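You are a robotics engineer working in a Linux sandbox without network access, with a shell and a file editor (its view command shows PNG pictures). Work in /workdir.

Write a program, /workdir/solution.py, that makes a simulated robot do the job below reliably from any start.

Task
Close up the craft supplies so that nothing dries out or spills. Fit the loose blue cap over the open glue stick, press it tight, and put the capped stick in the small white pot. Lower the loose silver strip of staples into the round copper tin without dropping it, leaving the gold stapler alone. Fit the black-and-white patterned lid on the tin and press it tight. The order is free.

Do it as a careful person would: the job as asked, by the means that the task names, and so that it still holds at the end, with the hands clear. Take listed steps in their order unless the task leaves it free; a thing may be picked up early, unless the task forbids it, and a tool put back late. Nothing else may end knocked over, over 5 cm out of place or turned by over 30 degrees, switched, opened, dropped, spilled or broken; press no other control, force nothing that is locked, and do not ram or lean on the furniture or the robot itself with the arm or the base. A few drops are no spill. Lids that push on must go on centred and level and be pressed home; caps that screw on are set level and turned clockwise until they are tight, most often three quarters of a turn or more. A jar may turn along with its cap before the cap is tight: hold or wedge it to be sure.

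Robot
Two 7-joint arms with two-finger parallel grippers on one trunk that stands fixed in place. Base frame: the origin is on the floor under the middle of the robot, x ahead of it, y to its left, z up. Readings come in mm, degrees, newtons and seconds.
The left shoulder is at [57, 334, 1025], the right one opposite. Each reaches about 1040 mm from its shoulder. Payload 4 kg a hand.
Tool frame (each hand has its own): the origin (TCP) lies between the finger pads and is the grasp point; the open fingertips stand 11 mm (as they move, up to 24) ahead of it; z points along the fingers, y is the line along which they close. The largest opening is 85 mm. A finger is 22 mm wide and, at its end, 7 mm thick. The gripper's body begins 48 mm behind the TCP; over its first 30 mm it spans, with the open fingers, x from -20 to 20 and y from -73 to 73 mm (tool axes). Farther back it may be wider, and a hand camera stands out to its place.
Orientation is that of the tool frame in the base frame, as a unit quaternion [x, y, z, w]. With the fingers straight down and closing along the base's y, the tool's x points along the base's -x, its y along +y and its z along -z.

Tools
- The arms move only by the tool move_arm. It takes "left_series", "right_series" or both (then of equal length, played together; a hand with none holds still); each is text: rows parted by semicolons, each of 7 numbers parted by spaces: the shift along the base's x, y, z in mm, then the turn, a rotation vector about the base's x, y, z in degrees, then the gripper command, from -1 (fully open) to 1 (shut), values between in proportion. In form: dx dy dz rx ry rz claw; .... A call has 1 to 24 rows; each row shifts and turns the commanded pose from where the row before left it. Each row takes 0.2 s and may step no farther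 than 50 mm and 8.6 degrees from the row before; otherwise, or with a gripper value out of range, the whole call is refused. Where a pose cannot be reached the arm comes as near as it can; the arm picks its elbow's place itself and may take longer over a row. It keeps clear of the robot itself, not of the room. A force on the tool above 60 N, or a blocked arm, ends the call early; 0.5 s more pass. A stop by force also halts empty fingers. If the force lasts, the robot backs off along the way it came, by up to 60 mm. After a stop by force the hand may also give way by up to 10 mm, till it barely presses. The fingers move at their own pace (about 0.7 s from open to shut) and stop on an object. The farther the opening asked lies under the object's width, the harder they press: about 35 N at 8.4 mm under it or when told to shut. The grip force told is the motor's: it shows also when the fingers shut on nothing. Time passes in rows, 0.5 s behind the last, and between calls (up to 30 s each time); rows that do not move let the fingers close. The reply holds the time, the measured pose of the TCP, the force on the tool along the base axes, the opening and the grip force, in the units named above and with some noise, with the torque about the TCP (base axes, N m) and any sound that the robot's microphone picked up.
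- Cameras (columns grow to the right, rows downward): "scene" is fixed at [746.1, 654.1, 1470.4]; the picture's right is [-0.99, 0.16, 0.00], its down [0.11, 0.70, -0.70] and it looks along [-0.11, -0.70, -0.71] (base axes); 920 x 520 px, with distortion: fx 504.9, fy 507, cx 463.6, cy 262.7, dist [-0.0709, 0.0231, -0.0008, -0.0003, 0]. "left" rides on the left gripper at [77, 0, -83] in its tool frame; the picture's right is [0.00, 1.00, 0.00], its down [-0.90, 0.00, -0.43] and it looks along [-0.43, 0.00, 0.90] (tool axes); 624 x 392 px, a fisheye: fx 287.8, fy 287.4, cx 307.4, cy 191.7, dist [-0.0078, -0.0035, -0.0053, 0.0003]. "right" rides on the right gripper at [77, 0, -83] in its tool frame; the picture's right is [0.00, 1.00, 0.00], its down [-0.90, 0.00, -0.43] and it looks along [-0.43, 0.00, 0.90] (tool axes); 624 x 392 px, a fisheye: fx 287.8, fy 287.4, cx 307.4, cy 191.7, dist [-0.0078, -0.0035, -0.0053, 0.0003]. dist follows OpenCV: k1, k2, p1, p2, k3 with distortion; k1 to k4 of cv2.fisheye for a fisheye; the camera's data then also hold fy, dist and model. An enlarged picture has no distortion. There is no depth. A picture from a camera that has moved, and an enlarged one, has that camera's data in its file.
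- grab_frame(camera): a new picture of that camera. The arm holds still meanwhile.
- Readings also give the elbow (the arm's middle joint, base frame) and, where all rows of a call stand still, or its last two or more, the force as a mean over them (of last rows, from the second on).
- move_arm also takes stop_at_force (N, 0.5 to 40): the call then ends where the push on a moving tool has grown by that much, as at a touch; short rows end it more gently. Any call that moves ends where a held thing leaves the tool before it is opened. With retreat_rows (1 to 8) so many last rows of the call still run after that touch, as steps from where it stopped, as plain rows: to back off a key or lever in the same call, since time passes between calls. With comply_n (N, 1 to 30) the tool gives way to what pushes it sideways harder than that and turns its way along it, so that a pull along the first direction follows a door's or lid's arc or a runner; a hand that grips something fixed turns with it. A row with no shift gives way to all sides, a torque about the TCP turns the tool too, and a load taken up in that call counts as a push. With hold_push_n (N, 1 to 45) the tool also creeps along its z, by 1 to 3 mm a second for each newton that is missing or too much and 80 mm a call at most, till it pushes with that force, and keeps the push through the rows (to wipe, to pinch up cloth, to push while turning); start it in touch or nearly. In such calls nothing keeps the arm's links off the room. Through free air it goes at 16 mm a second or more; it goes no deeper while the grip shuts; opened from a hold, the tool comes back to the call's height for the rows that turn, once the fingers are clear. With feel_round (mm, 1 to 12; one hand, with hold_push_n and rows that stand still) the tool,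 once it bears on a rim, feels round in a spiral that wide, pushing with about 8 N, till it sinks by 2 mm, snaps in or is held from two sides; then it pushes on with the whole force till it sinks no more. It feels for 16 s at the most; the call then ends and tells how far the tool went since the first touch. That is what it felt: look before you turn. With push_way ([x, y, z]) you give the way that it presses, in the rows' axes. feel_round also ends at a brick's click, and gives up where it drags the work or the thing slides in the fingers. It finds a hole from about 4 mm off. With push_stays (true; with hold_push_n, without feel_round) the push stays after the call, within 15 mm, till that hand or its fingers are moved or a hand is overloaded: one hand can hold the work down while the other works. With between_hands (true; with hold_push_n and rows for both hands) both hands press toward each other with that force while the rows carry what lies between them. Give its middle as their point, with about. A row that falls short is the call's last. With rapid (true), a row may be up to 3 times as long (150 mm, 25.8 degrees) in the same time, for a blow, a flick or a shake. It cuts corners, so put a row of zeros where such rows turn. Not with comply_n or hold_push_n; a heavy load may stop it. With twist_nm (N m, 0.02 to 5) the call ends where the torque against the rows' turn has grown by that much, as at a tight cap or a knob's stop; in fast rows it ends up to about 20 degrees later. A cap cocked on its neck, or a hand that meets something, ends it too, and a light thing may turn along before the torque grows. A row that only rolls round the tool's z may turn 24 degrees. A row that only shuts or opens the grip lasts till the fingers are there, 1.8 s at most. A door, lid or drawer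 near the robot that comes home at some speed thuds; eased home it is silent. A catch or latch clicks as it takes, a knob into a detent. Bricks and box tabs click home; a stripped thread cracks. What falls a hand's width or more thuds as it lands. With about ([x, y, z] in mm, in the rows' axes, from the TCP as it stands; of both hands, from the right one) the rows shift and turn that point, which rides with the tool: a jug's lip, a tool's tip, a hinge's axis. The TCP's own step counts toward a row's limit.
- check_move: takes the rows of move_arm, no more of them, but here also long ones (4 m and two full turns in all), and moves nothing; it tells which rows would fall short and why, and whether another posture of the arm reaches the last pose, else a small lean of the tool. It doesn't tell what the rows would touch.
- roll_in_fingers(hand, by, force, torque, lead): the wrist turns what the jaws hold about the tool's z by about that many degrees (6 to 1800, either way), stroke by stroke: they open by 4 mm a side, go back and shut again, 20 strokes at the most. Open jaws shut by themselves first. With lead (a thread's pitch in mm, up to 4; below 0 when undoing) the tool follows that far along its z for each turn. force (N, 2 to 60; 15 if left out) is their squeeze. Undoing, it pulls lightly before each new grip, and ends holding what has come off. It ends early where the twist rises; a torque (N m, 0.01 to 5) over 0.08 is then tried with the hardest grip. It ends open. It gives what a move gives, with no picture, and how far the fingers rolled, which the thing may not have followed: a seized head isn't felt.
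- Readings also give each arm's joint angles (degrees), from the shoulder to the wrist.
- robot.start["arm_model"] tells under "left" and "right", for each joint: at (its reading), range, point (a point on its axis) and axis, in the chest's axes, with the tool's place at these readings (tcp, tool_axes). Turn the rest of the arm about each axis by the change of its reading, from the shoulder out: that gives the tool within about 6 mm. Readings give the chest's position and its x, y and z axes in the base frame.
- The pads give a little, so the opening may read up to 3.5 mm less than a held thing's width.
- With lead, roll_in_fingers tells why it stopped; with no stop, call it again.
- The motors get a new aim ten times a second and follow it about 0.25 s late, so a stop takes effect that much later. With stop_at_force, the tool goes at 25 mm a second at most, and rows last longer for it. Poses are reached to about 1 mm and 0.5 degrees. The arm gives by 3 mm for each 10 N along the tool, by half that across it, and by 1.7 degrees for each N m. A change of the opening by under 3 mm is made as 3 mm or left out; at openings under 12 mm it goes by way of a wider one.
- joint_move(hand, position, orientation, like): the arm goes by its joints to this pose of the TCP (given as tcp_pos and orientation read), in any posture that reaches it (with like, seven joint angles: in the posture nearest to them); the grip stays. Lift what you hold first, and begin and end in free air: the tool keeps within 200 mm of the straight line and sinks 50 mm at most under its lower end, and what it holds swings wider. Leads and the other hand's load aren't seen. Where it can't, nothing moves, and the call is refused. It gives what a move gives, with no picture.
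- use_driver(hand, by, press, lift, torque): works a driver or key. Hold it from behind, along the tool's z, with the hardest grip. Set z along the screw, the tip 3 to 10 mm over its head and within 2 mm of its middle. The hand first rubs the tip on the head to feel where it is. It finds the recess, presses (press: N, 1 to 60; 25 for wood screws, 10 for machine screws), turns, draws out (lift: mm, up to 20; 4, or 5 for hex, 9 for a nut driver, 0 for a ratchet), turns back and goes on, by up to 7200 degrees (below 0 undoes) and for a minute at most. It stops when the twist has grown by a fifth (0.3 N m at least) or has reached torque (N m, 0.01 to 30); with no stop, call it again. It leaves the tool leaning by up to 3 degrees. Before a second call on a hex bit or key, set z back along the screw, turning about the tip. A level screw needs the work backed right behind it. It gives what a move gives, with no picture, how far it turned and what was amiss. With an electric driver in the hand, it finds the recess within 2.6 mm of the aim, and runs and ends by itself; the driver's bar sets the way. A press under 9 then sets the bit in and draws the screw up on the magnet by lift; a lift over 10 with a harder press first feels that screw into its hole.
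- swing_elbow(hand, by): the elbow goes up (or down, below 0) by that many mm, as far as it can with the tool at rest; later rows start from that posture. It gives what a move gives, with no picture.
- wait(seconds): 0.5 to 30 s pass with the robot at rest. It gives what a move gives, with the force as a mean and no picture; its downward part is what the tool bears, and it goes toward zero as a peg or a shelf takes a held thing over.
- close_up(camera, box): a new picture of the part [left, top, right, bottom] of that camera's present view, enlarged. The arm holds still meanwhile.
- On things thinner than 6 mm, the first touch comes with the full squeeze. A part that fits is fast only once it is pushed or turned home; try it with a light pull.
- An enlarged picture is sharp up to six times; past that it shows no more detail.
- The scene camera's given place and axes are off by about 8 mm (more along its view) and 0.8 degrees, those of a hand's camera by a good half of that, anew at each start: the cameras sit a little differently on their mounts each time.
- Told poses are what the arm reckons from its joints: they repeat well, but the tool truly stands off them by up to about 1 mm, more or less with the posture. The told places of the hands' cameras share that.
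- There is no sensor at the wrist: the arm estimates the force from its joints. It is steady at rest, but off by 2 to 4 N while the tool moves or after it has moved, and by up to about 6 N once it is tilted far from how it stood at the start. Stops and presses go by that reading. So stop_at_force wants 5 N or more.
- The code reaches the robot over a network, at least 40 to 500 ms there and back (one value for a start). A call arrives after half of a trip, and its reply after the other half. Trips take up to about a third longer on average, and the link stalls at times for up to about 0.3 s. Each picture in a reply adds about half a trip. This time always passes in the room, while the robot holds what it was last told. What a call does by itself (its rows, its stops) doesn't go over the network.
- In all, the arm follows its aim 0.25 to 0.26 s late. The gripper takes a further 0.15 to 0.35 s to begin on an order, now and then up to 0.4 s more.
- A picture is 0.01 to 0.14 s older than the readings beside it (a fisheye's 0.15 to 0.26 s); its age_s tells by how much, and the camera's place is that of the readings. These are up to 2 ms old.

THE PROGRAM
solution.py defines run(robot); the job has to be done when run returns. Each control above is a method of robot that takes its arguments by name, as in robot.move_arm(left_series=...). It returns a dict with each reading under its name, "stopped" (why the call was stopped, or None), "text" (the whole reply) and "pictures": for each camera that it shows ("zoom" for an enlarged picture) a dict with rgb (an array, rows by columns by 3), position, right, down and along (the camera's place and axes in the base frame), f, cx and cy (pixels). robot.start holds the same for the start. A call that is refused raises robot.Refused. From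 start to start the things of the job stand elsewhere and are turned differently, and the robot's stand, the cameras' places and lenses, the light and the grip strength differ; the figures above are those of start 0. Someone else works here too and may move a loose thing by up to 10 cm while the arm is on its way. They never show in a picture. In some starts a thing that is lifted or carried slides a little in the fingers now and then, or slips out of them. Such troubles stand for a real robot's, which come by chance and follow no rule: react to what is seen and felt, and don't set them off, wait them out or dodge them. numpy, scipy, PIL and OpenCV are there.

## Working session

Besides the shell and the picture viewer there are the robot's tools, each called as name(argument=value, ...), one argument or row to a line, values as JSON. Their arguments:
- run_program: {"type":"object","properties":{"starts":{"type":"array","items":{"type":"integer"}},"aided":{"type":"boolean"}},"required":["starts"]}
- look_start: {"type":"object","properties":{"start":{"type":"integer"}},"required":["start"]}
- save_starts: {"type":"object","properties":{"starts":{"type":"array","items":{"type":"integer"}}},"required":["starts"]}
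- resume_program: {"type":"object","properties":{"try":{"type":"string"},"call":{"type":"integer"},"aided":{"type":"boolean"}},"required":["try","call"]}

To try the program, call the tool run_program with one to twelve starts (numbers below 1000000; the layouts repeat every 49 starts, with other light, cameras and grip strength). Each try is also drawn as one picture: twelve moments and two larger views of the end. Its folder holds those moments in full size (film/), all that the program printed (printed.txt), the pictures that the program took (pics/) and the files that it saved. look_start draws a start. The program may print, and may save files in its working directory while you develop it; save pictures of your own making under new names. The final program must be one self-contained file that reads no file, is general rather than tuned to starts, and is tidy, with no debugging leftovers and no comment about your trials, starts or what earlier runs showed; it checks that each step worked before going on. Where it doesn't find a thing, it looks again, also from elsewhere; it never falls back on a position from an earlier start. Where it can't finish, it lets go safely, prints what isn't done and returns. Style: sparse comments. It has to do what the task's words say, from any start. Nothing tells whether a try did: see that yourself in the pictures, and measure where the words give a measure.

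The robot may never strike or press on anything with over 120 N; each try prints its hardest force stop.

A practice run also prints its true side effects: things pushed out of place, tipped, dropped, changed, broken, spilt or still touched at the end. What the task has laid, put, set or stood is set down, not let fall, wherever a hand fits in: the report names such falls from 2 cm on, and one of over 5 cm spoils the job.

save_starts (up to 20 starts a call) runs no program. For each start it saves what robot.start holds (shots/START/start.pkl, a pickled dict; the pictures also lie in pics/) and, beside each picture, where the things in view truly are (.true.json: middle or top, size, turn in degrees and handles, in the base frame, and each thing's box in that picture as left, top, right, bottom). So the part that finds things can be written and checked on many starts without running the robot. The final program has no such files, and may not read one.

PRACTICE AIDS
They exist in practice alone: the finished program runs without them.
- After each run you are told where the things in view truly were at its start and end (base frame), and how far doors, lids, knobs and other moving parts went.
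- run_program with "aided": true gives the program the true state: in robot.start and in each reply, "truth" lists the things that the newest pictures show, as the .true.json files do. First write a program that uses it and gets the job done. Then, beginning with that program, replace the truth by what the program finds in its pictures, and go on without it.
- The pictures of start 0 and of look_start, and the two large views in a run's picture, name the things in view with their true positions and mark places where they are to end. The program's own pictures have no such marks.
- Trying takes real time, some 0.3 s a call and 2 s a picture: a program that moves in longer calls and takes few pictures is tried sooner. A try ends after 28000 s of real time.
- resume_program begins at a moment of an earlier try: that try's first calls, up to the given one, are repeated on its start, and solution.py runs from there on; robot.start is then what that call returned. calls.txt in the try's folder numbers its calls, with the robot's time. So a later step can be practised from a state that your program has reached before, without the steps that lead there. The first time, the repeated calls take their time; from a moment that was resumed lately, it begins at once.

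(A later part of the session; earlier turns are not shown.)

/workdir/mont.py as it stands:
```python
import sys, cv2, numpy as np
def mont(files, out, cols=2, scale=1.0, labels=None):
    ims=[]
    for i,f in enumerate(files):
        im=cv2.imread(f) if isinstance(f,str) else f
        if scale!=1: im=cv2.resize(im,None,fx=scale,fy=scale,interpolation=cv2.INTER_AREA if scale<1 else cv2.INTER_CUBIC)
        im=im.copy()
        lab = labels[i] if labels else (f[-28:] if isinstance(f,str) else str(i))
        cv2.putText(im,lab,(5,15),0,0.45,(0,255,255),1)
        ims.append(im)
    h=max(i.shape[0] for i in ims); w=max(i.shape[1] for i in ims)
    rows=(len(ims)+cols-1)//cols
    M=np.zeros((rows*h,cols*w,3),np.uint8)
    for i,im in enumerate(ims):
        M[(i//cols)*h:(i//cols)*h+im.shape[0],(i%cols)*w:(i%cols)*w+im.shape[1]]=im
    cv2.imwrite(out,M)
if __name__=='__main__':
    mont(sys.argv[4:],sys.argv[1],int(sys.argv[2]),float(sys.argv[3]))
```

```bash
cd /workdir && for d in runs/014_*; do echo $d; grep "calib " $d/log.txt; sed -n '/===== cover/,$p' $d/log.txt | grep -v "plan\|  press\| see \|heard" | cut -c1-130; done
```

```text
runs/014_start3
40 70s calib right [   3.32   -0.44    1.74   -0.18    0.08    0.54  728.77 -140.24] [0.54 0.37 0.59]
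60 101s calib left [  1.44  -2.85   0.88  -0.3    0.16   0.09 691.01 188.39] [0.21 0.1  0.77]
60 101s ===== cover cap
66 110s review stick 0.60 err[-3.3 -3.6] tilt0 z[750.0, 831.0]
83 132s grasp cap 26.60 [ 0.11 -0.33  0.84]
92 143s held cap 0.98 [-0.07 -0.    0.7   0.    0.    0.  ] err[-1.2  0.1] tilt0 z[845.0, 873.0]
97 149s lined cap [ 0.6   0.34 -0.9  -0.02  0.05 -0.07]
98 151s lowered cap 0.90 1.20 True [ 1.2   0.44  0.9   0.09 -0.19  0.07]
101 156s ===== tighten capped
109 166s touch capped 1.57 2.30 <[ 659. -252.  869.] az7 t20>
117 174s pressed capped True [0.16 0.84 0.17]
119 177s ===== stow capped
142 206s grasp capped 26.60 [-0.59  0.07 -0.25]
151 217s held capped 0.97 [-0.22  1.25  1.17  0.    0.    0.  ] err[-0.9  0.5] tilt1 z[899.0, 927.0]
152 218s lined capped [-0.27  0.63 -0.33  0.02  0.01 -0.12]
153 223s down capped 1.17 True
159 230s ===== stow staples
181 262s grasp staples 12.60 [-0.56  0.26  0.19]
190 272s held staples 0.82 [-0.96 -0.36  0.32  0.    0.    0.  ] err[ 0.4 -0.8] tilt0 z[780.0, 787.0]
191 274s lined staples [-0.32  0.58  0.12 -0.14 -0.2  -0.12]
192 276s down staples -0.08 True
198 283s ===== cover lid
218 306s grasp lid 69.60 [-0.36 -0.12 -0.39]
227 314s    pitch 0.96 [ 0.   -0.23 -0.  ]
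227 314s held lid 0.95 [ 0.06 -0.84  0.32  0.    0.    0.  ] err[ 0.3 -0.9] tilt0 z[780.0, 790.0]
230 319s lined lid [ 0.24 -0.16  0.12 -0.07  0.09 -0.1 ]
231 320s lowered lid 2.52 1.40 True [ 1.74  0.24  2.52  0.24 -0.15  0.06]
234 324s ===== tighten closed
243 336s touch closed -0.23 4.10 <[794. 283. 797.] az-4 t20>
251 345s pressed closed True [-0.23 -0.04 -1.63]
runs/014_start5
39 68s calib right [   1.43   -1.17    0.89   -0.1    -0.17   -0.02  779.1  -240.63] [0.32 0.33 0.66]
59 96s calib left [ -1.33  -2.94  -2.02   0.07  -0.16   0.28 746.56  87.59] [0.16 0.17 0.49]
59 96s ===== cover cap
65 106s review staples 0.57 err[-1.1 -0.5] tilt0 z[750.0, 756.0]
68 110s review staples 0.51 err[-1.6  0.1] tilt0 z[750.0, 756.0]
81 125s grasp cap 26.50 [-0.02 -0.04  0.44]
90 135s held cap 0.98 [-0.38  0.03  0.56  0.    0.    0.  ] err[-1.   0.1] tilt0 z[845.0, 873.0]
95 139s lined cap [ 0.16 -0.22 -0.24  0.12  0.23 -0.1 ]
96 141s lowered cap 1.06 -0.40 True [ 0.26  0.48  1.06  0.12  0.23 -0.1 ]
99 146s ===== tighten capped
106 154s touch capped 1.77 0.30 <[655.  14. 869.] az30 t20>
114 161s pressed capped True [-0.03 -0.95  0.67]
116 164s ===== stow capped
117 164s    SHORT left hand would fall short: row 1, 2, 3, 4, 5 (row 1: the arm would meet the other arm; short by 32.0 mm and 2.0
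118 164s    SHORT left hand would fall short: row 1, 2, 3, 4, 5 (row 1: the arm would meet the other arm; short by 16.0 mm and 2.0
119 164s    SHORT left hand would fall short: row 1, 2, 3, 4, 5 (row 1: the arm would meet the other arm; short by 45.0 mm and 2.0
120 164s    SHORT left hand would fall short: row 6 (row 6: the arm would meet the other arm; short by 23.0 mm and 0.0 degrees; no
121 164s    SHORT left hand would fall short: row 1, 2, 3, 4, 5 (row 1: the arm would meet the other arm; short by 56.0 mm and 2.0
125 168s review staples 0.54 err[-0.7 -0.5] tilt0 z[750.0, 756.0]
128 172s review staples 0.56 err[-1.4 -0.2] tilt0 z[750.0, 756.0]
144 190s grasp capped 26.50 [0.14 0.81 0.36]
153 199s held capped 0.97 [0.06 0.99 1.38 0.   0.   0.  ] err[-0.5  0.1] tilt1 z[899.0, 928.0]
155 201s lined capped [ 0.09 -0.32 -0.12  0.31  0.01 -0.24]
156 205s down capped 1.28 True
162 212s ===== stow staples
163 212s    SHORT left hand would fall short: row 2, 3, 4, 5 (row 2: the arm would meet the other arm; short by 70.0 mm and 6.0 de
167 216s review staples 0.59 err[-0.8 -0.4] tilt0 z[750.0, 756.0]
179 231s grasp staples 50.00 [ 0.02 -0.11 -0.  ]
182 237s down staples -0.20 True
197 258s !!!!! the staples is out of reach
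197 258s ===== stow staples
214 281s spot lid [(0.93, ([744.,  91.]))] err[-1.3  0.6] tilt0 z[750.0, 759.0]
214 281s spot tin [(0.82, ([724., 198.]))] err[ 3.8 -4.3] tilt0 z[750.0, 766.0]
214 281s spot pot [(0.73, ([850.,   5.])), (0.59, ([724.,  76.]))] err[ 3.9 -5.7] tilt0 z[750.0, 820.0]
214 281s spot staples [(0.77, ([725., -12.])), (0.4, ([1000.,  102.]))] err[-3.7 -3.1] tilt0 z[750.0, 756.0]
215 281s    SHORT left hand would fall short: row 1, 2, 3, 4 (row 1: the arm would meet the other arm; short by 77.0 mm and 3.0 de
216 281s    SHORT left hand would fall short: row 1, 2, 3, 4 (row 1: the arm would meet the other arm; short by 68.0 mm and 3.0 de
217 281s    SHORT left hand would fall short: row 1, 2, 3, 4 (row 1: the arm would meet the other arm; short by 78.0 mm and 3.0 de
218 281s    SHORT left hand would fall short: row 2 (row 2: the arm would meet the other arm; short by 40.0 mm and 0.0 degrees; an
219 281s    SHORT left hand would fall short: row 1, 2, 3 (row 1: the arm would meet the other arm; short by 29.0 mm and 1.0 degre
223 293s review staples 0.60 err[0.1 9. ] tilt0 z[750.0, 756.0]
229 301s !!!!! the staples is out of reach
229 301s ===== stow staples
248 326s spot lid [(0.95, ([743.,  91.]))] err[-1.8  0.8] tilt0 z[750.0, 759.0]
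248 326s spot tin [(0.83, ([724., 198.]))] err[ 3.8 -4.1] tilt0 z[750.0, 766.0]
248 326s spot pot [(0.73, ([851.,   4.])), (0.7, ([723.,  74.]))] err[ 5.  -7.2] tilt0 z[750.0, 820.0]
248 326s spot staples [(0.78, ([726., -12.])), (0.38, ([1000.,  102.]))] err[-3.3 -3.2] tilt0 z[750.0, 756.0]
249 326s    SHORT left hand would fall short: row 1, 2, 3, 4 (row 1: the arm would meet the other arm; short by 74.0 mm and 3.0 de
250 326s    SHORT left hand would fall short: row 1, 2, 3, 4 (row 1: the arm would meet the other arm; short by 65.0 mm and 3.0 de
251 326s    SHORT left hand would fall short: row 1, 2, 3 (row 1: the arm would meet the other arm; short by 73.0 mm and 3.0 degre
252 326s    SHORT left hand would fall short: row 2 (row 2: the arm would meet the other arm; short by 39.0 mm and 0.0 degrees; an
253 326s    SHORT left hand would fall short: row 1, 2, 3 (row 1: the arm would meet the other arm; short by 28.0 mm and 1.0 degre
257 338s review staples 0.50 err[1.1 5.2] tilt0 z[750.0, 756.0]
257 338s spot staples [(0.32, ([694.,  -4.]))] err[-35.3   4.6] tilt0 z[750.0, 756.0]
260 344s review staples 0.14 err[-47.4  -7.4] tilt0 z[750.0, 756.0]
260 344s spot staples [(0.76, ([725.,  -9.]))] err[-3.7 -0.2] tilt0 z[750.0, 756.0]
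263 348s !!!!! the staples is out of reach
runs/014_start9
40 66s calib right [  -1.4     0.      3.56   -0.48    0.01   -0.23  778.47 -238.39] [0.88 0.38 1.11]
77 121s calib right [  -0.63   -0.2     3.65   -0.41   -0.21   -0.13  779.   -238.59] [1.05 0.55 1.09]
114 176s calib right [  -2.6    -1.72    3.45   -0.83   -0.     -0.27  778.27 -237.92] [1.31 0.34 1.45]
114 176s ===== cover cap
118 180s review stick 0.63 err[-0.7 -2.8] tilt0 z[750.0, 831.0]
121 183s review staples 0.42 err[ 321.6 -620.7] tilt0 z[750.0, 756.0]
121 183s spot staples []
135 198s grasp cap 26.40 [-0.26  0.06  0.34]
144 210s held cap 0.98 [0.93 0.2  2.87 0.   0.   0.  ] err[-0.9 -0.4] tilt0 z[845.0, 873.0]
147 212s lined cap [ 0.24  0.26  0.27  0.02  0.07 -0.07]
148 214s lowered cap 3.47 1.70 True [ 0.24  0.26  3.47  0.01  0.18 -0.06]
151 218s ===== tighten capped
158 226s touch capped 0.17 0.70 <[ 644. -208.  869.] az12 t20>
164 231s pressed capped True [ 0.56  0.3  -1.03]
166 234s ===== stow capped
186 253s grasp capped 26.10 [-0.36  0.15 -0.05]
195 261s held capped 0.96 [0.37 0.61 3.88 0.   0.   0.  ] err[-1.8  1.2] tilt0 z[899.0, 928.0]
196 262s lined capped [-0.05  0.37 -0.82 -0.16  0.05  0.11]
197 266s down capped 3.78 True
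203 273s ===== stow staples
203 273s !!!!! the staples is out of reach
203 273s ===== stow staples
208 280s unwind right [ -86.8   32.7 -103.1  108.2 -139.2  -63.1  153.5]
209 289s   -> [-30.6   0.5 -12.9 109.   -7.5  51.5  21.2]
223 306s spot lid [(0.93, ([709.,  93.]))] err[-8.   3.4] tilt0 z[750.0, 759.0]
223 306s spot tin [(0.78, ([842., 175.]))] err[2.2 0.7] tilt0 z[750.0, 766.0]
223 306s spot pot [(0.76, ([809., -92.])), (0.56, ([704.,  76.]))] err[4.2 2.7] tilt0 z[750.0, 820.0]
223 306s spot staples [(0.53, ([1047., -441.])), (0.37, ([1008.,  103.]))] err[ 334.9 -612. ] tilt0 z[750.0, 756.0]
223 306s !!!!! the staples is out of reach
223 306s ===== stow staples
239 334s spot lid [(0.93, ([709.,  93.]))] err[-8.1  3.2] tilt0 z[750.0, 759.0]
239 334s spot tin [(0.78, ([842., 174.])), (0.61, ([827., 195.]))] err[1.8 0.5] tilt0 z[750.0, 766.0]
239 334s spot pot [(0.78, ([810., -92.])), (0.5, ([704.,  76.]))] err[4.6 3. ] tilt0 z[750.0, 820.0]
239 334s spot staples [(0.51, ([1044., -440.])), (0.39, ([1006.,  102.]))] err[ 332.3 -610.7] tilt0 z[750.0, 756.0]
239 334s !!!!! the staples is out of reach
```

```bash
cd /workdir/runs && awk '($1>=90 && $1<=99)||($1>=225 && $1<=233)' 014_start3/trace.txt | cut -c1-125; awk '$1>=182 && $1<=197' 014_start5/log.txt | cut -c1-170; grep "spot" 014_start9/log.txt | head -6; cd ..; python3 mont.py tmp/m.png 4 0.75 $(ls runs/014_start9/pics/*zoom.png | head -4) runs/014_start9/v02[5-9]_cap.jpg runs/014_start9/v03[0-8]_cap.jpg
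```

```text
90 r 8 [66.47  9.2  26.84  0.    0.    0.14] [653.8, -252.5, 882.0] [ -0.03 -20.21   7.35] [-0.6, 0.5, 0.7] 26.6 29.6 [ 35  4
91 r 0 [0. 0. 0. 0. 0. 0.] [653.8, -252.5, 882.0] [ -0.02 -20.07   7.34] [-0.5, 0.6, 1.0] 26.6 29.0 [ 35  42  46  94 -48  43 
93 r 2 [  0.07   0.   -11.7    0.     0.     0.  ] [653.7, -253.3, 870.1] [ -0.02 -20.07   7.34] [-1.8, 1.3, 0.7] 26.6 29.5 [
94 r 1 [-0.45 -0.03  0.15  0.    0.    0.  ] [653.8, -252.9, 870.9] [ -0.02 -20.07   7.34] [-1.8, 1.2, 0.8] 26.6 29.4 [ 35  4
95 r 1 [-0.52 -0.33 -0.45  0.    0.    0.  ] [652.7, -253.6, 869.6] [ -0.02 -20.07   7.34] [0.7, 1.7, 1.0] 26.6 29.2 [ 34  42
96 r 1 [0.3  0.2  0.52 0.   0.   0.  ] [652.9, -253.4, 871.0] [ -0.02 -20.07   7.34] [-0.6, 0.8, 0.9] 26.6 29.5 [ 35  42  45 
97 r 1 [ 0.15  0.05 -0.53  0.    0.    0.  ] [653.7, -253.0, 869.4] [ -0.02 -20.07   7.34] [0.4, 1.8, 1.4] 26.6 29.1 [ 34  43
98 r 6 [  0.   0. -28.   0.   0.   0.] [654.3, -252.9, 853.2] [  0.06 -20.33   7.45] [-0.5, 1.5, 1.2] 26.6 29.4 [ 34  44  44 
99 r 1 [0. 0. 0. 0. 0. 0.] [653.3, -253.4, 853.4] [  0.06 -20.44   7.45] [-0.8, 0.1, 0.5] 36.6 0.1 [ 34  44  44  96 -52  39  
225 l 5 [ 67.06  -2.89 -15.18   0.     0.     0.05] [791.3, 282.8, 799.8] [  0.03 -14.83  -3.82] [0.1, 0.6, 3.4] 69.6 31.0 [-
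226 l 0 [0. 0. 0. 0. 0. 0.] [791.2, 282.7, 800.3] [ -0.08 -14.84  -3.8 ] [-0.1, 0.5, 3.3] 69.6 31.6 [-12  68 -45  52  49  59 
228 l 2 [ -0.07   0.84 -11.32   0.     0.     0.  ] [790.9, 282.6, 788.3] [ -0.08 -14.84  -3.8 ] [1.2, -1.2, 4.0] 69.6 31.8 [
229 l 1 [0.2  0.35 0.14 0.   0.   0.  ] [790.7, 283.6, 788.9] [ -0.08 -14.84  -3.8 ] [1.6, -1.0, 2.9] 69.6 31.5 [-12  69 -45 
230 l 1 [ 0.34 -0.4  -0.31  0.    0.    0.  ] [791.4, 282.9, 788.6] [ -0.08 -14.84  -3.8 ] [2.2, -1.7, 1.2] 69.6 31.3 [-12  6
231 l 4 [  0.   0. -17.   0.   0.   0.] [792.9, 283.3, 784.0] [  0.26 -15.05  -3.73] [1.6, 1.6, 1.4] 69.6 32.2 [-12  69 -44  
232 l 1 [0. 0. 0. 0. 0. 0.] [791.7, 283.0, 784.7] [  0.13 -14.72  -3.72] [0.7, 1.3, 1.0] 78.4 0.0 [-12  69 -44  53  49  58 -2
233 l 3 [ 0.    0.   33.   -0.25  0.02  0.  ] [791.3, 282.3, 817.4] [ -0.45 -14.73  -3.64] [2.0, 0.2, 0.8] 78.4 0.0 [-12  67 
182 237s down staples -0.20 True
185 240s plan staples left 7.36 <[725.  -9. 778.] az-19 t25> 12.60 <[715. 204. 782.] az-11 t25>
197 258s see staples left 0.98 [730.05 -11.15 750.  ] err[ 1.  -2.1] tilt0 z[750.0, 756.0]
197 258s !!!!! the staples is out of reach
197 258s ===== stow staples
22 36s spot lid [(0.91, ([710.,  92.]))] err[-6.8  2.4] tilt0 z[750.0, 759.0]
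22 36s spot tin [(0.77, ([842., 174.])), (0.61, ([827., 194.]))] err[1.7 0.2] tilt0 z[750.0, 766.0]
22 36s spot cap [(0.77, ([ 787., -238.])), (0.3, ([ 998., -249.]))] err[6.6 2.2] tilt0 z[750.0, 778.0]
22 36s spot stick [(0.69, ([ 642., -206.]))] err[2.4 1.9] tilt0 z[750.0, 831.0]
22 36s spot pot [(0.9, ([807., -94.])), (0.71, ([ 796., -107.]))] err[2.2 1.2] tilt0 z[750.0, 820.0]
22 36s spot staples [(0.42, ([993., 102.])), (0.34, ([1007.,  122.]))] err[281.4 -68.5] tilt0 z[750.0, 756.0]
```

View /workdir/tmp/m.png

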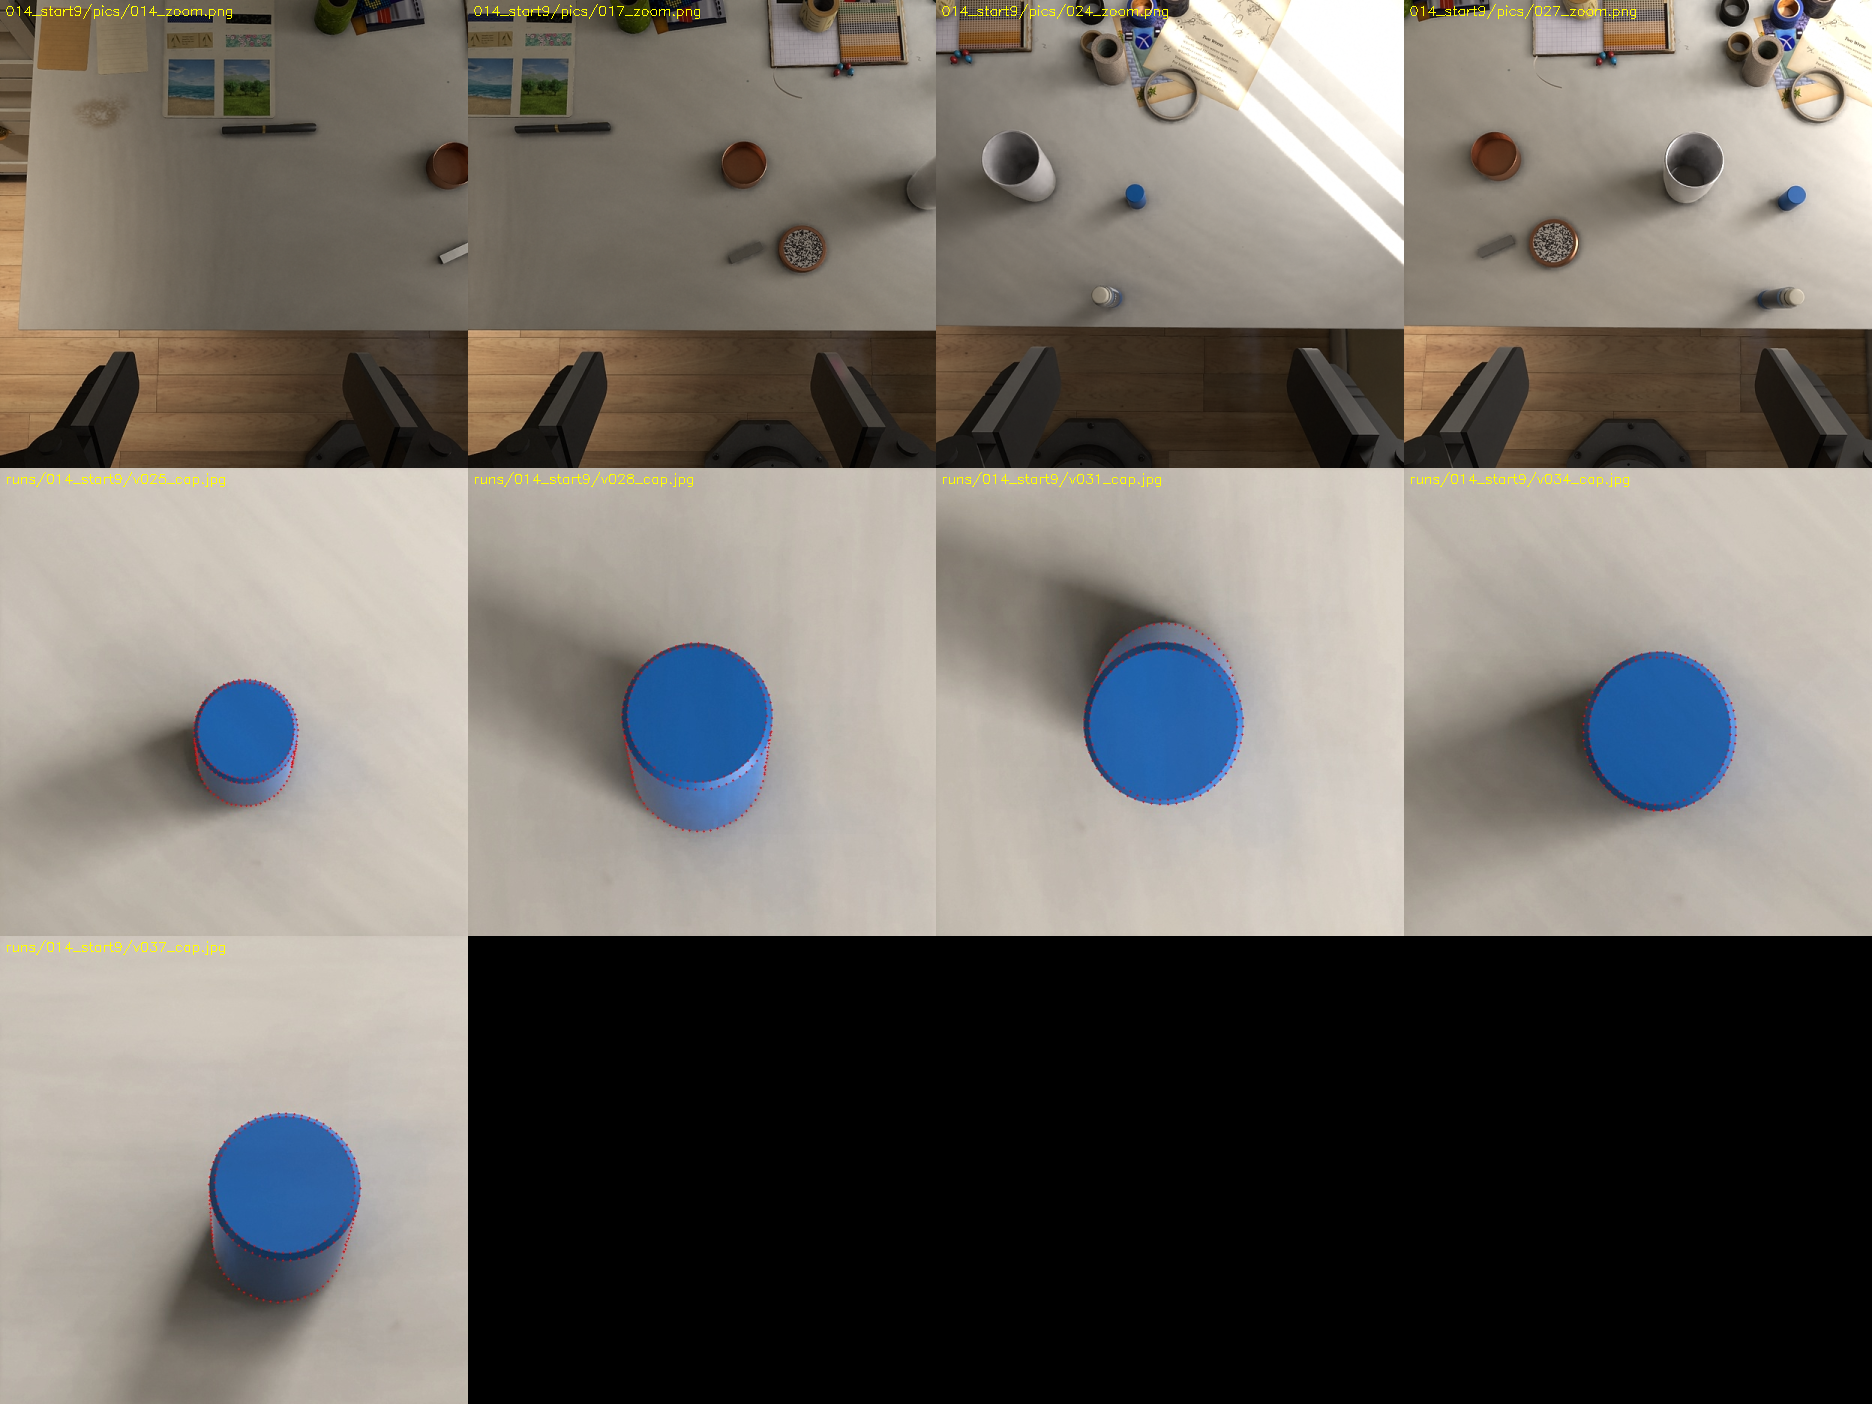

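```bash
cd /workdir && ls && wc -l src/*.py && cat src/a_vision.py
```

```text
build.py
exp_lib.py
mont.py
pics
runs
shots
show_truth.py
solution.py
src
start0
t1.py
t2.py
t3.py
t4.py
tmp
vis0.py
  338 src/a_vision.py
  198 src/b_arm.py
  469 src/c_job.py
   67 src/z_dbg.py
 1072 total
"""Cap the glue stick and stand it in the pot; put the staples in the tin and close it."""
import itertools
import re
from collections import namedtuple

import cv2
import numpy as np
from scipy.optimize import least_squares
from scipy.spatial.transform import Rotation as Rot

X, Y, UP = np.eye(3)
DESK = 750.0
HANDS = ('left', 'right')


def unit(v):
    return v / np.linalg.norm(v, axis=-1, keepdims=True)


def turn(axis, degrees):
    return Rot.from_rotvec(np.radians(degrees) * np.asarray(axis, float))


def heading(v):
    return np.degrees(np.arctan2(v[1], v[0]))


def apart(a, b):
    return float(np.hypot(a[0] - b[0], a[1] - b[1]))


class Pose(namedtuple('Pose', 'p rot')):
    def apply(self, points):
        return self.p + self.rot.apply(points)

    def __mul__(self, other):
        return Pose(self.apply(other.p), self.rot * other.rot)

    def inv(self):
        return Pose(-self.rot.inv().apply(self.p), self.rot.inv())

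    def shifted(self, by):
        return Pose(self.p + by, self.rot)

    def turned(self, rot, about):
        return Pose(about + rot.apply(self.p - about), rot * self.rot)


def standing(xy, lift=0.0, yaw=0.0):
    return Pose(np.array([xy[0], xy[1], DESK + lift]), turn(UP, yaw))


# ---------------------------------------------------------------- shapes

def circle(radius, z, n=60):
    a = (np.arange(n) + 0.5) * 2 * np.pi / n
    out = np.column_stack([np.cos(a), np.sin(a), np.zeros(n)])
    return radius * out + z * UP, np.cross(UP, out)


def line(a, b, n):
    a, b = np.array(a, float), np.array(b, float)
    return a + np.outer((np.arange(n) + 0.5) / n, b - a), np.tile(unit(b - a), (n, 1))


class Shape:
    """Edges and coloured patches of a thing, in a frame at the middle of its foot."""

    def seen(self, points, eye):
        rays = np.geomspace(0.8, 90, 24)[:, None] * unit(eye - points)[:, None]
        return ~self.inside(points[:, None] + rays).any(1)

    def edges(self, eye):
        points, along = (np.concatenate(part) for part in zip(*self.curves(eye)))
        seen = self.seen(points, eye)
        return points[seen], along[seen]


class Round(Shape):
    yaws, turns = (0,), ()

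    def __init__(self, outline, rings, paint, side=None):
        self.radii, self.heights = np.array(outline, float).T
        self.radius, self.height = self.radii.max(), self.heights[-1]
        self.rings = self.rims = [circle(*ring) for ring in rings]
        self.side = side
        self.paint = {colour: np.concatenate([circle(*ring, 24)[0] for ring in zones])
                      for colour, zones in paint.items()}
        self.posts = np.array([[0, 0, self.radius]])
        self.body = np.concatenate([circle(self.radius, z, 16)[0] for z in np.linspace(0, self.height, 6)])

    def inside(self, q):
        limit = np.interp(q[..., 2], self.heights, self.radii, left=0, right=0)
        return np.hypot(q[..., 0], q[..., 1]) < limit - 0.25

    def curves(self, eye):
        away = np.hypot(*eye[:2])
        if not self.side or away < 3 * self.radius:
            return self.rings
        radius, low, high = self.side
        grazing = np.degrees(np.arccos(radius / away))
        feet = [turn(UP, heading(eye) + s * grazing).apply(radius * X) for s in (-1, 1)]
        return self.rings + [line(foot + low * UP, foot + high * UP, int(high - low) // 2) for foot in feet]


class Bar(Shape):
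    yaws, turns = range(0, 180, 9), [(UP, 8)]

    def __init__(self, length, width, height):
        a, b = length / 2, width / 2
        self.half, self.radius, self.height = np.array([a, b]), np.hypot(a, b), height
        top = [line([-a, s, height], [a, s, height], 30) for s in (-b, b)]
        top += [line([s, -b, height], [s, b, height], 15) for s in (-a, a)]
        self.lines = top + [line([-a, s, 0], [a, s, 0], 10) for s in (-b, b)]
        self.rims = [tuple(np.concatenate(part) for part in zip(*top))]
        self.paint = {'grey': line([4 - a, 0, height], [a - 4, 0, height], 20)[0]}
        self.posts = np.array([[x, 0, b + 1] for x in np.linspace(b - a, a - b, 7)])
        self.body = np.concatenate([points for points, _ in self.lines[4:]])

    def inside(self, q):
        return (np.abs(q[..., :2]) < self.half - 0.25).all(-1) & (q[..., 2] < self.height)

    def curves(self, eye):
        return self.lines


STICK_BODY = [(13, 0), (13, 12), (12.6, 12.1), (12.6, 65)]
SHAPES = {
    'lid': Round([(34, 0), (34, 7), (32.1, 9)], [(34, 7), (32.1, 9), (27.8, 9), (34, 0)],
                 {'copper': [(30.5, 9)], 'pattern': [(8, 9), (14, 9), (19, 9), (24, 9)]}),
    'tin': Round([(31.8, 0), (31.8, 16)], [(31.8, 16), (31.15, 16), (31.8, 0)],
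                 {'copper': [(16, 16), (22, 16), (28, 16)]}),
    'cap': Round([(12.9, 0), (12.9, 27), (11.85, 28)], [(12.85, 27), (11.85, 28), (12.9, 0)],
                 {'blue': [(4, 28), (9, 28)]}, (12.9, 1, 26)),
    'stick': Round(STICK_BODY + [(10.85, 65.1), (10.85, 73), (9.5, 73.1), (9.5, 79.5), (8.5, 81)],
                   [(9.5, 79.5), (10.85, 73), (12.6, 65), (12.65, 60), (12.65, 12.3), (13, 0)],
                   {'grey': [(3, 81), (7, 81)], 'blue': [(13, 6), (13, 10), (12.7, 62.5)]}, (12.6, 13, 64)),
    'capped': Round(STICK_BODY + [(12.9, 65.1), (12.9, 92), (11.85, 93)],
                    [(12.85, 92), (11.85, 93), (12.65, 60), (12.65, 12.3)],
                    {'blue': [(4, 93), (9, 93)]}, (12.7, 13, 91)),
    'closed': Round([(31.8, 0), (31.8, 11.9), (34, 12), (34, 19), (32.1, 21)],
                    [(34, 19), (32.1, 21), (27.8, 21), (34, 12)],
                    {'copper': [(30.5, 21)], 'pattern': [(8, 21), (14, 21), (19, 21), (24, 21)]}),
    'pot': Round([(25, 0), (34, 40), (35.3, 70)], [(35, 70), (33, 70)],
                 {'grey': [(20, 70), (28, 70)], 'shade': [(8, 70), (16, 70), (24, 70)]}),
    'staples': Bar(50, 12.6, 6.3),
}


# ---------------------------------------------------------------- pictures

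Sight = namedtuple('Sight', 'pose score')


def sample(image, uv):
    maps = uv.reshape(-1, uv.shape[-2], 2).astype(np.float32)
    parts = [cv2.remap(image, maps[i:i + 30000], None, cv2.INTER_LINEAR)
             for i in range(0, len(maps), 30000)]
    return np.concatenate(parts).reshape(uv.shape[:-1] + image.shape[2:])


def camera_pose(picture):
    axes = np.column_stack([picture[k] for k in ('right', 'down', 'along')])
    return Pose(np.array(picture['position']), Rot.from_matrix(axes))


class View:
    """An enlarged (pinhole) picture, seen from the told camera pose corrected by `mount`."""

    def __init__(self, picture, mount):
        self.told = camera_pose(picture)
        self.camera = self.told * mount
        self.f, self.centre = picture['f'], np.array([picture['cx'], picture['cy']])
        self.log = np.log(picture['rgb'].astype(np.float32) + 15)
        self.fields = {}
        warmth = self.log[..., 0] - self.log[..., 2]
        self.cast = np.median(np.append(warmth[np.abs(warmth) < 0.4], 0))
        self.level = np.median(self.log[..., 1])
        self.blue = np.clip((self.cast - warmth - 0.08) / 0.2, 0, 1)
        self.grey = np.clip((0.35 - np.abs(warmth - self.cast)) / 0.15, 0, 1)

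    def project(self, points):
        v = (points - self.camera.p) @ self.camera.rot.as_matrix()
        return self.centre + self.f * v[..., :2] / np.maximum(v[..., 2:], 1)

    def ray(self, uv):
        return self.camera.rot.apply(np.append((np.array(uv) - self.centre) / self.f, 1))

    def holds(self, points):
        uv = self.project(points)
        return ((uv > 1) & (uv < np.array(self.log.shape[1::-1]) - 2)).all(-1)

    def field(self, blur):
        """Edge direction (as a doubled angle) times the log of edge contrast over noise."""
        if blur not in self.fields:
            smooth = cv2.GaussianBlur(self.log, (0, 0), blur)
            gx, gy = (cv2.Sobel(smooth, cv2.CV_32F, a, 1 - a) * (blur / 3.2) for a in (1, 0))
            xx, yy, xy = (gx * gx).mean(2), (gy * gy).mean(2), (gx * gy).mean(2)
            energy = xx + yy + 1e-9
            floor = 0.03 ** 2 + 3 * np.percentile(energy[::4, ::4], 35)
            self.fields[blur] = np.dstack([xx - yy, 2 * xy]) * (np.log1p(energy / floor) / energy)[..., None]
        return self.fields[blur]

    def across(self, points, along):
        t = unit(self.project(points + 0.1 * along) - self.project(points))
        return np.column_stack([t[:, 1] ** 2 - t[:, 0] ** 2, -2 * t[:, 0] * t[:, 1]]).astype(np.float32)

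    def response(self, points, along, blur):
        return (sample(self.field(blur), self.project(points)) * self.across(points, along)).sum(1)

    def edges(self, shape, pose):
        points, along = shape.edges(pose.inv().apply(self.camera.p))
        return pose.apply(points), pose.rot.apply(along)

    def patch(self, shape, pose, colour):
        points, eye = shape.paint.get(colour, np.empty((0, 3))), pose.inv().apply(self.camera.p)
        normals = np.where(points[:, 2:] < shape.height, unit(points * (X + Y) + 1e-6), UP)
        facing = (normals * unit(eye - points)).sum(1) > 0.15
        return pose.apply(points[facing & shape.seen(points, eye)])

    def fit(self, shape, pose, slides, turns=()):
        """Coarse-to-fine search for the pose; slides and turns are (axis, largest amount)."""
        pixel = np.linalg.norm(pose.p + shape.height * UP - self.camera.p) / self.f
        slides = [slide for slide in slides if slide[1]]
        axes = [(a, 0 * a) for a, _ in slides] + [(0 * a, a) for a, _ in turns]
        spans = np.array([s for _, s in (*slides, *turns)], float)
        limits = spans.copy()
        gone = 0 * spans
        coarse = float(np.clip(round(1 / pixel), 2, 6))
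        for blur, step in ((coarse, 1.2 * coarse), (coarse / 2, 0.5 * coarse), (1.2, 0.7), (1.2, 0.25)):
            points, along = self.edges(shape, pose)
            weights, n = self.across(points, along), len(points)
            if step > 0.7:
                points = np.concatenate([points, self.patch(shape, pose, 'blue')])
            pivot = points.mean(0)
            uv = self.project(points)
            moves = np.array([self.project(points + d + np.cross(np.radians(w), points - pivot)) - uv
                              for d, w in axes])
            steps = np.minimum(step / np.sqrt((moves ** 2).sum(2).mean(1)), spans / 2)
            counts = np.ceil(spans / steps).astype(int)
            grid = np.array(list(itertools.product(*[range(-k, k + 1) for k in counts]))) * steps
            grid = grid[(np.abs(gone + grid) <= limits + steps).all(1)]
            scores = []
            for part in np.array_split(grid, len(grid) // 3000 + 1):
                at = uv + np.tensordot(part, moves, 1)
                score = (sample(self.field(blur), at[:, :n]) * weights).sum(2).mean(1)
                scores.append(score + 2 * sample(self.blue, at[:, n:]).mean(1) if len(uv) > n else score)
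            best = grid[np.concatenate(scores).argmax()]
            d, w = np.tensordot(best, np.array(axes), 1)
            pose = pose.turned(Rot.from_rotvec(np.radians(w)), pivot).shifted(d)
            gone, spans = gone + best, 1.2 * steps
        return Sight(pose, self.judge(shape, pose))

    def judge(self, shape, pose):
        """0 to 1: the share of the shape's edges that show, lowered where colours are wrong."""
        points, along = self.edges(shape, pose)
        if self.holds(points).mean() < 0.7:
            return 0.0
        shown = np.clip(self.response(points, along, 1.2), 0, 1)
        score = shown.mean()
        if isinstance(shape, Bar):
            a, b = shape.half
            beyond = [[line([e * (a + 3), s, shape.height], [e * (a + 14), s, shape.height], 8)
                       for s in (-b, b)] for e in (-1, 1)]
            runs_on = max(min(np.clip(self.response(pose.apply(p), pose.rot.apply(t), 1.2), 0, 1).mean()
                              for p, t in end) for end in beyond)
            score *= 1 - runs_on
        for colour in shape.paint:
            patch = self.patch(shape, pose, colour)
            score *= self.share(colour, sample(self.log, self.project(patch))) if len(patch) else 0.85
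        return float(score)

    def share(self, colour, pixels):
        warmth = pixels[:, 0] - pixels[:, 2] - self.cast
        if colour == 'blue':
            return min(1, 2 * np.clip((-warmth - 0.05) / 0.15, 0, 1).mean())
        if colour == 'copper':
            return min(1, 1.4 * np.mean((warmth > 0.25) & (pixels[:, 0] - pixels[:, 1] > 0.45 * warmth)))
        if colour == 'shade':
            return np.clip((self.level - np.percentile(pixels[:, 1], 20)) / 0.3, 0.2, 1)
        grey = min(1, 1.2 * np.mean(np.abs(warmth) < 0.25))
        return grey * min(1, pixels[:, 1].std() / 0.15) if colour == 'pattern' else grey

    def plain(self, points):
        """How bare the desk looks at these points, from 0 to 1 each."""
        uv = self.project(points)
        return np.clip(2.2 - np.linalg.norm(sample(self.field(1.2), uv), axis=-1), 0, 1) * sample(self.grey, uv)

    def alone(self, shape, pose):
        around = np.concatenate([circle(gap + r, 0, 24)[0] + [x, y, 0]
                                 for x, y, r in shape.posts for gap in (10, 16, 22)])
        outside = np.linalg.norm(around[:, None, :2] - shape.posts[:, :2], axis=2) > shape.posts[:, 2] + 8
        around = around[outside.all(1)]
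        return self.plain(pose.apply(around[shape.seen(around, pose.inv().apply(self.camera.p))])).mean()

    def scan(self, shape, keep=7):
        """Places anywhere in the picture where the shape may stand on the desk."""
        h, w = self.log.shape[:2]
        drop = self.camera.p[2] - DESK - shape.height
        rays = np.array([self.ray(uv) for uv in ((0, 0), (w, 0), (0, h), (w, h))])
        corners = self.camera.p[:2] + drop * rays[:, :2] / np.maximum(-rays[:, 2:], 0.7)
        cell = drop / self.f
        xs, ys = (np.arange(lo, hi, cell) for lo, hi in zip(corners.min(0), corners.max(0)))
        grid = np.stack(np.meshgrid(xs, ys, DESK, indexing='ij'), -1)[:, :, 0]
        n = int(shape.radius / cell) + 2
        maps = np.zeros((len(shape.yaws),) + grid.shape[:2], np.float32)
        for rim in shape.rims:
            level = grid + rim[0][0, 2] * UP
            flat = sample(self.field(1.2), self.project(level))
            for i, yaw in enumerate(shape.yaws):
                points, along = (turn(UP, yaw).apply(part) * [1, 1, 0] for part in rim)
                kernel = np.zeros((2 * n + 1, 2 * n + 1, 2), np.float32)
                cells = tuple(np.round(points[:, :2] / cell).astype(int).T + n)
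                np.add.at(kernel, cells, self.across(level.mean((0, 1)) + points, along))
                maps[i] += sum(cv2.filter2D(flat[..., c], -1, kernel[..., c]) for c in (0, 1))
        bare = cv2.blur(self.plain(grid), (2 * n + int(40 / cell),) * 2)
        best, which = maps.max(0) * bare ** 2, maps.argmax(0)
        if 'blue' in shape.paint:
            zone = sample(self.blue, self.project(grid + shape.paint['blue'][0, 2] * UP))
            best *= np.minimum(cv2.blur(zone, (2 * n, 2 * n)), 0.15) + 0.01
        peaks = np.argwhere(best == cv2.dilate(best, np.ones((n, n), np.uint8)))
        peaks = peaks[np.argsort(-best[tuple(peaks.T)])[:keep]]
        play = 3 + shape.height / 10
        sights = [self.fit(shape, standing(grid[i, j], 0, shape.yaws[which[i, j]]),
                           [(X, play), (Y, play), (unit(grid[i, j] - self.camera.p), 9)], shape.turns) for i, j in peaks]
        return [Sight(pose, score * self.alone(shape, pose)) for pose, score in sights if score > 0.2]


def spot(shape, views):
    """Likely places of the shape, best first; every view that holds a place has its say."""
    found = sorted((s for view in views for s in view.scan(shape)), key=lambda s: -s.score)
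    places = []
    for pose, score in found[:8]:
        if all(apart(pose.p, other.pose.p) > 15 for other in places):
            top = pose.apply(circle(shape.radius, shape.height)[0])
            votes = [view.fit(shape, pose, [(X, 14), (Y, 14)]).score for view in views if view.holds(top).all()]
            places.append(Sight(pose, score * (1 + np.mean(votes or [0])) / 2))
    return sorted(places, key=lambda s: -s.score)
```

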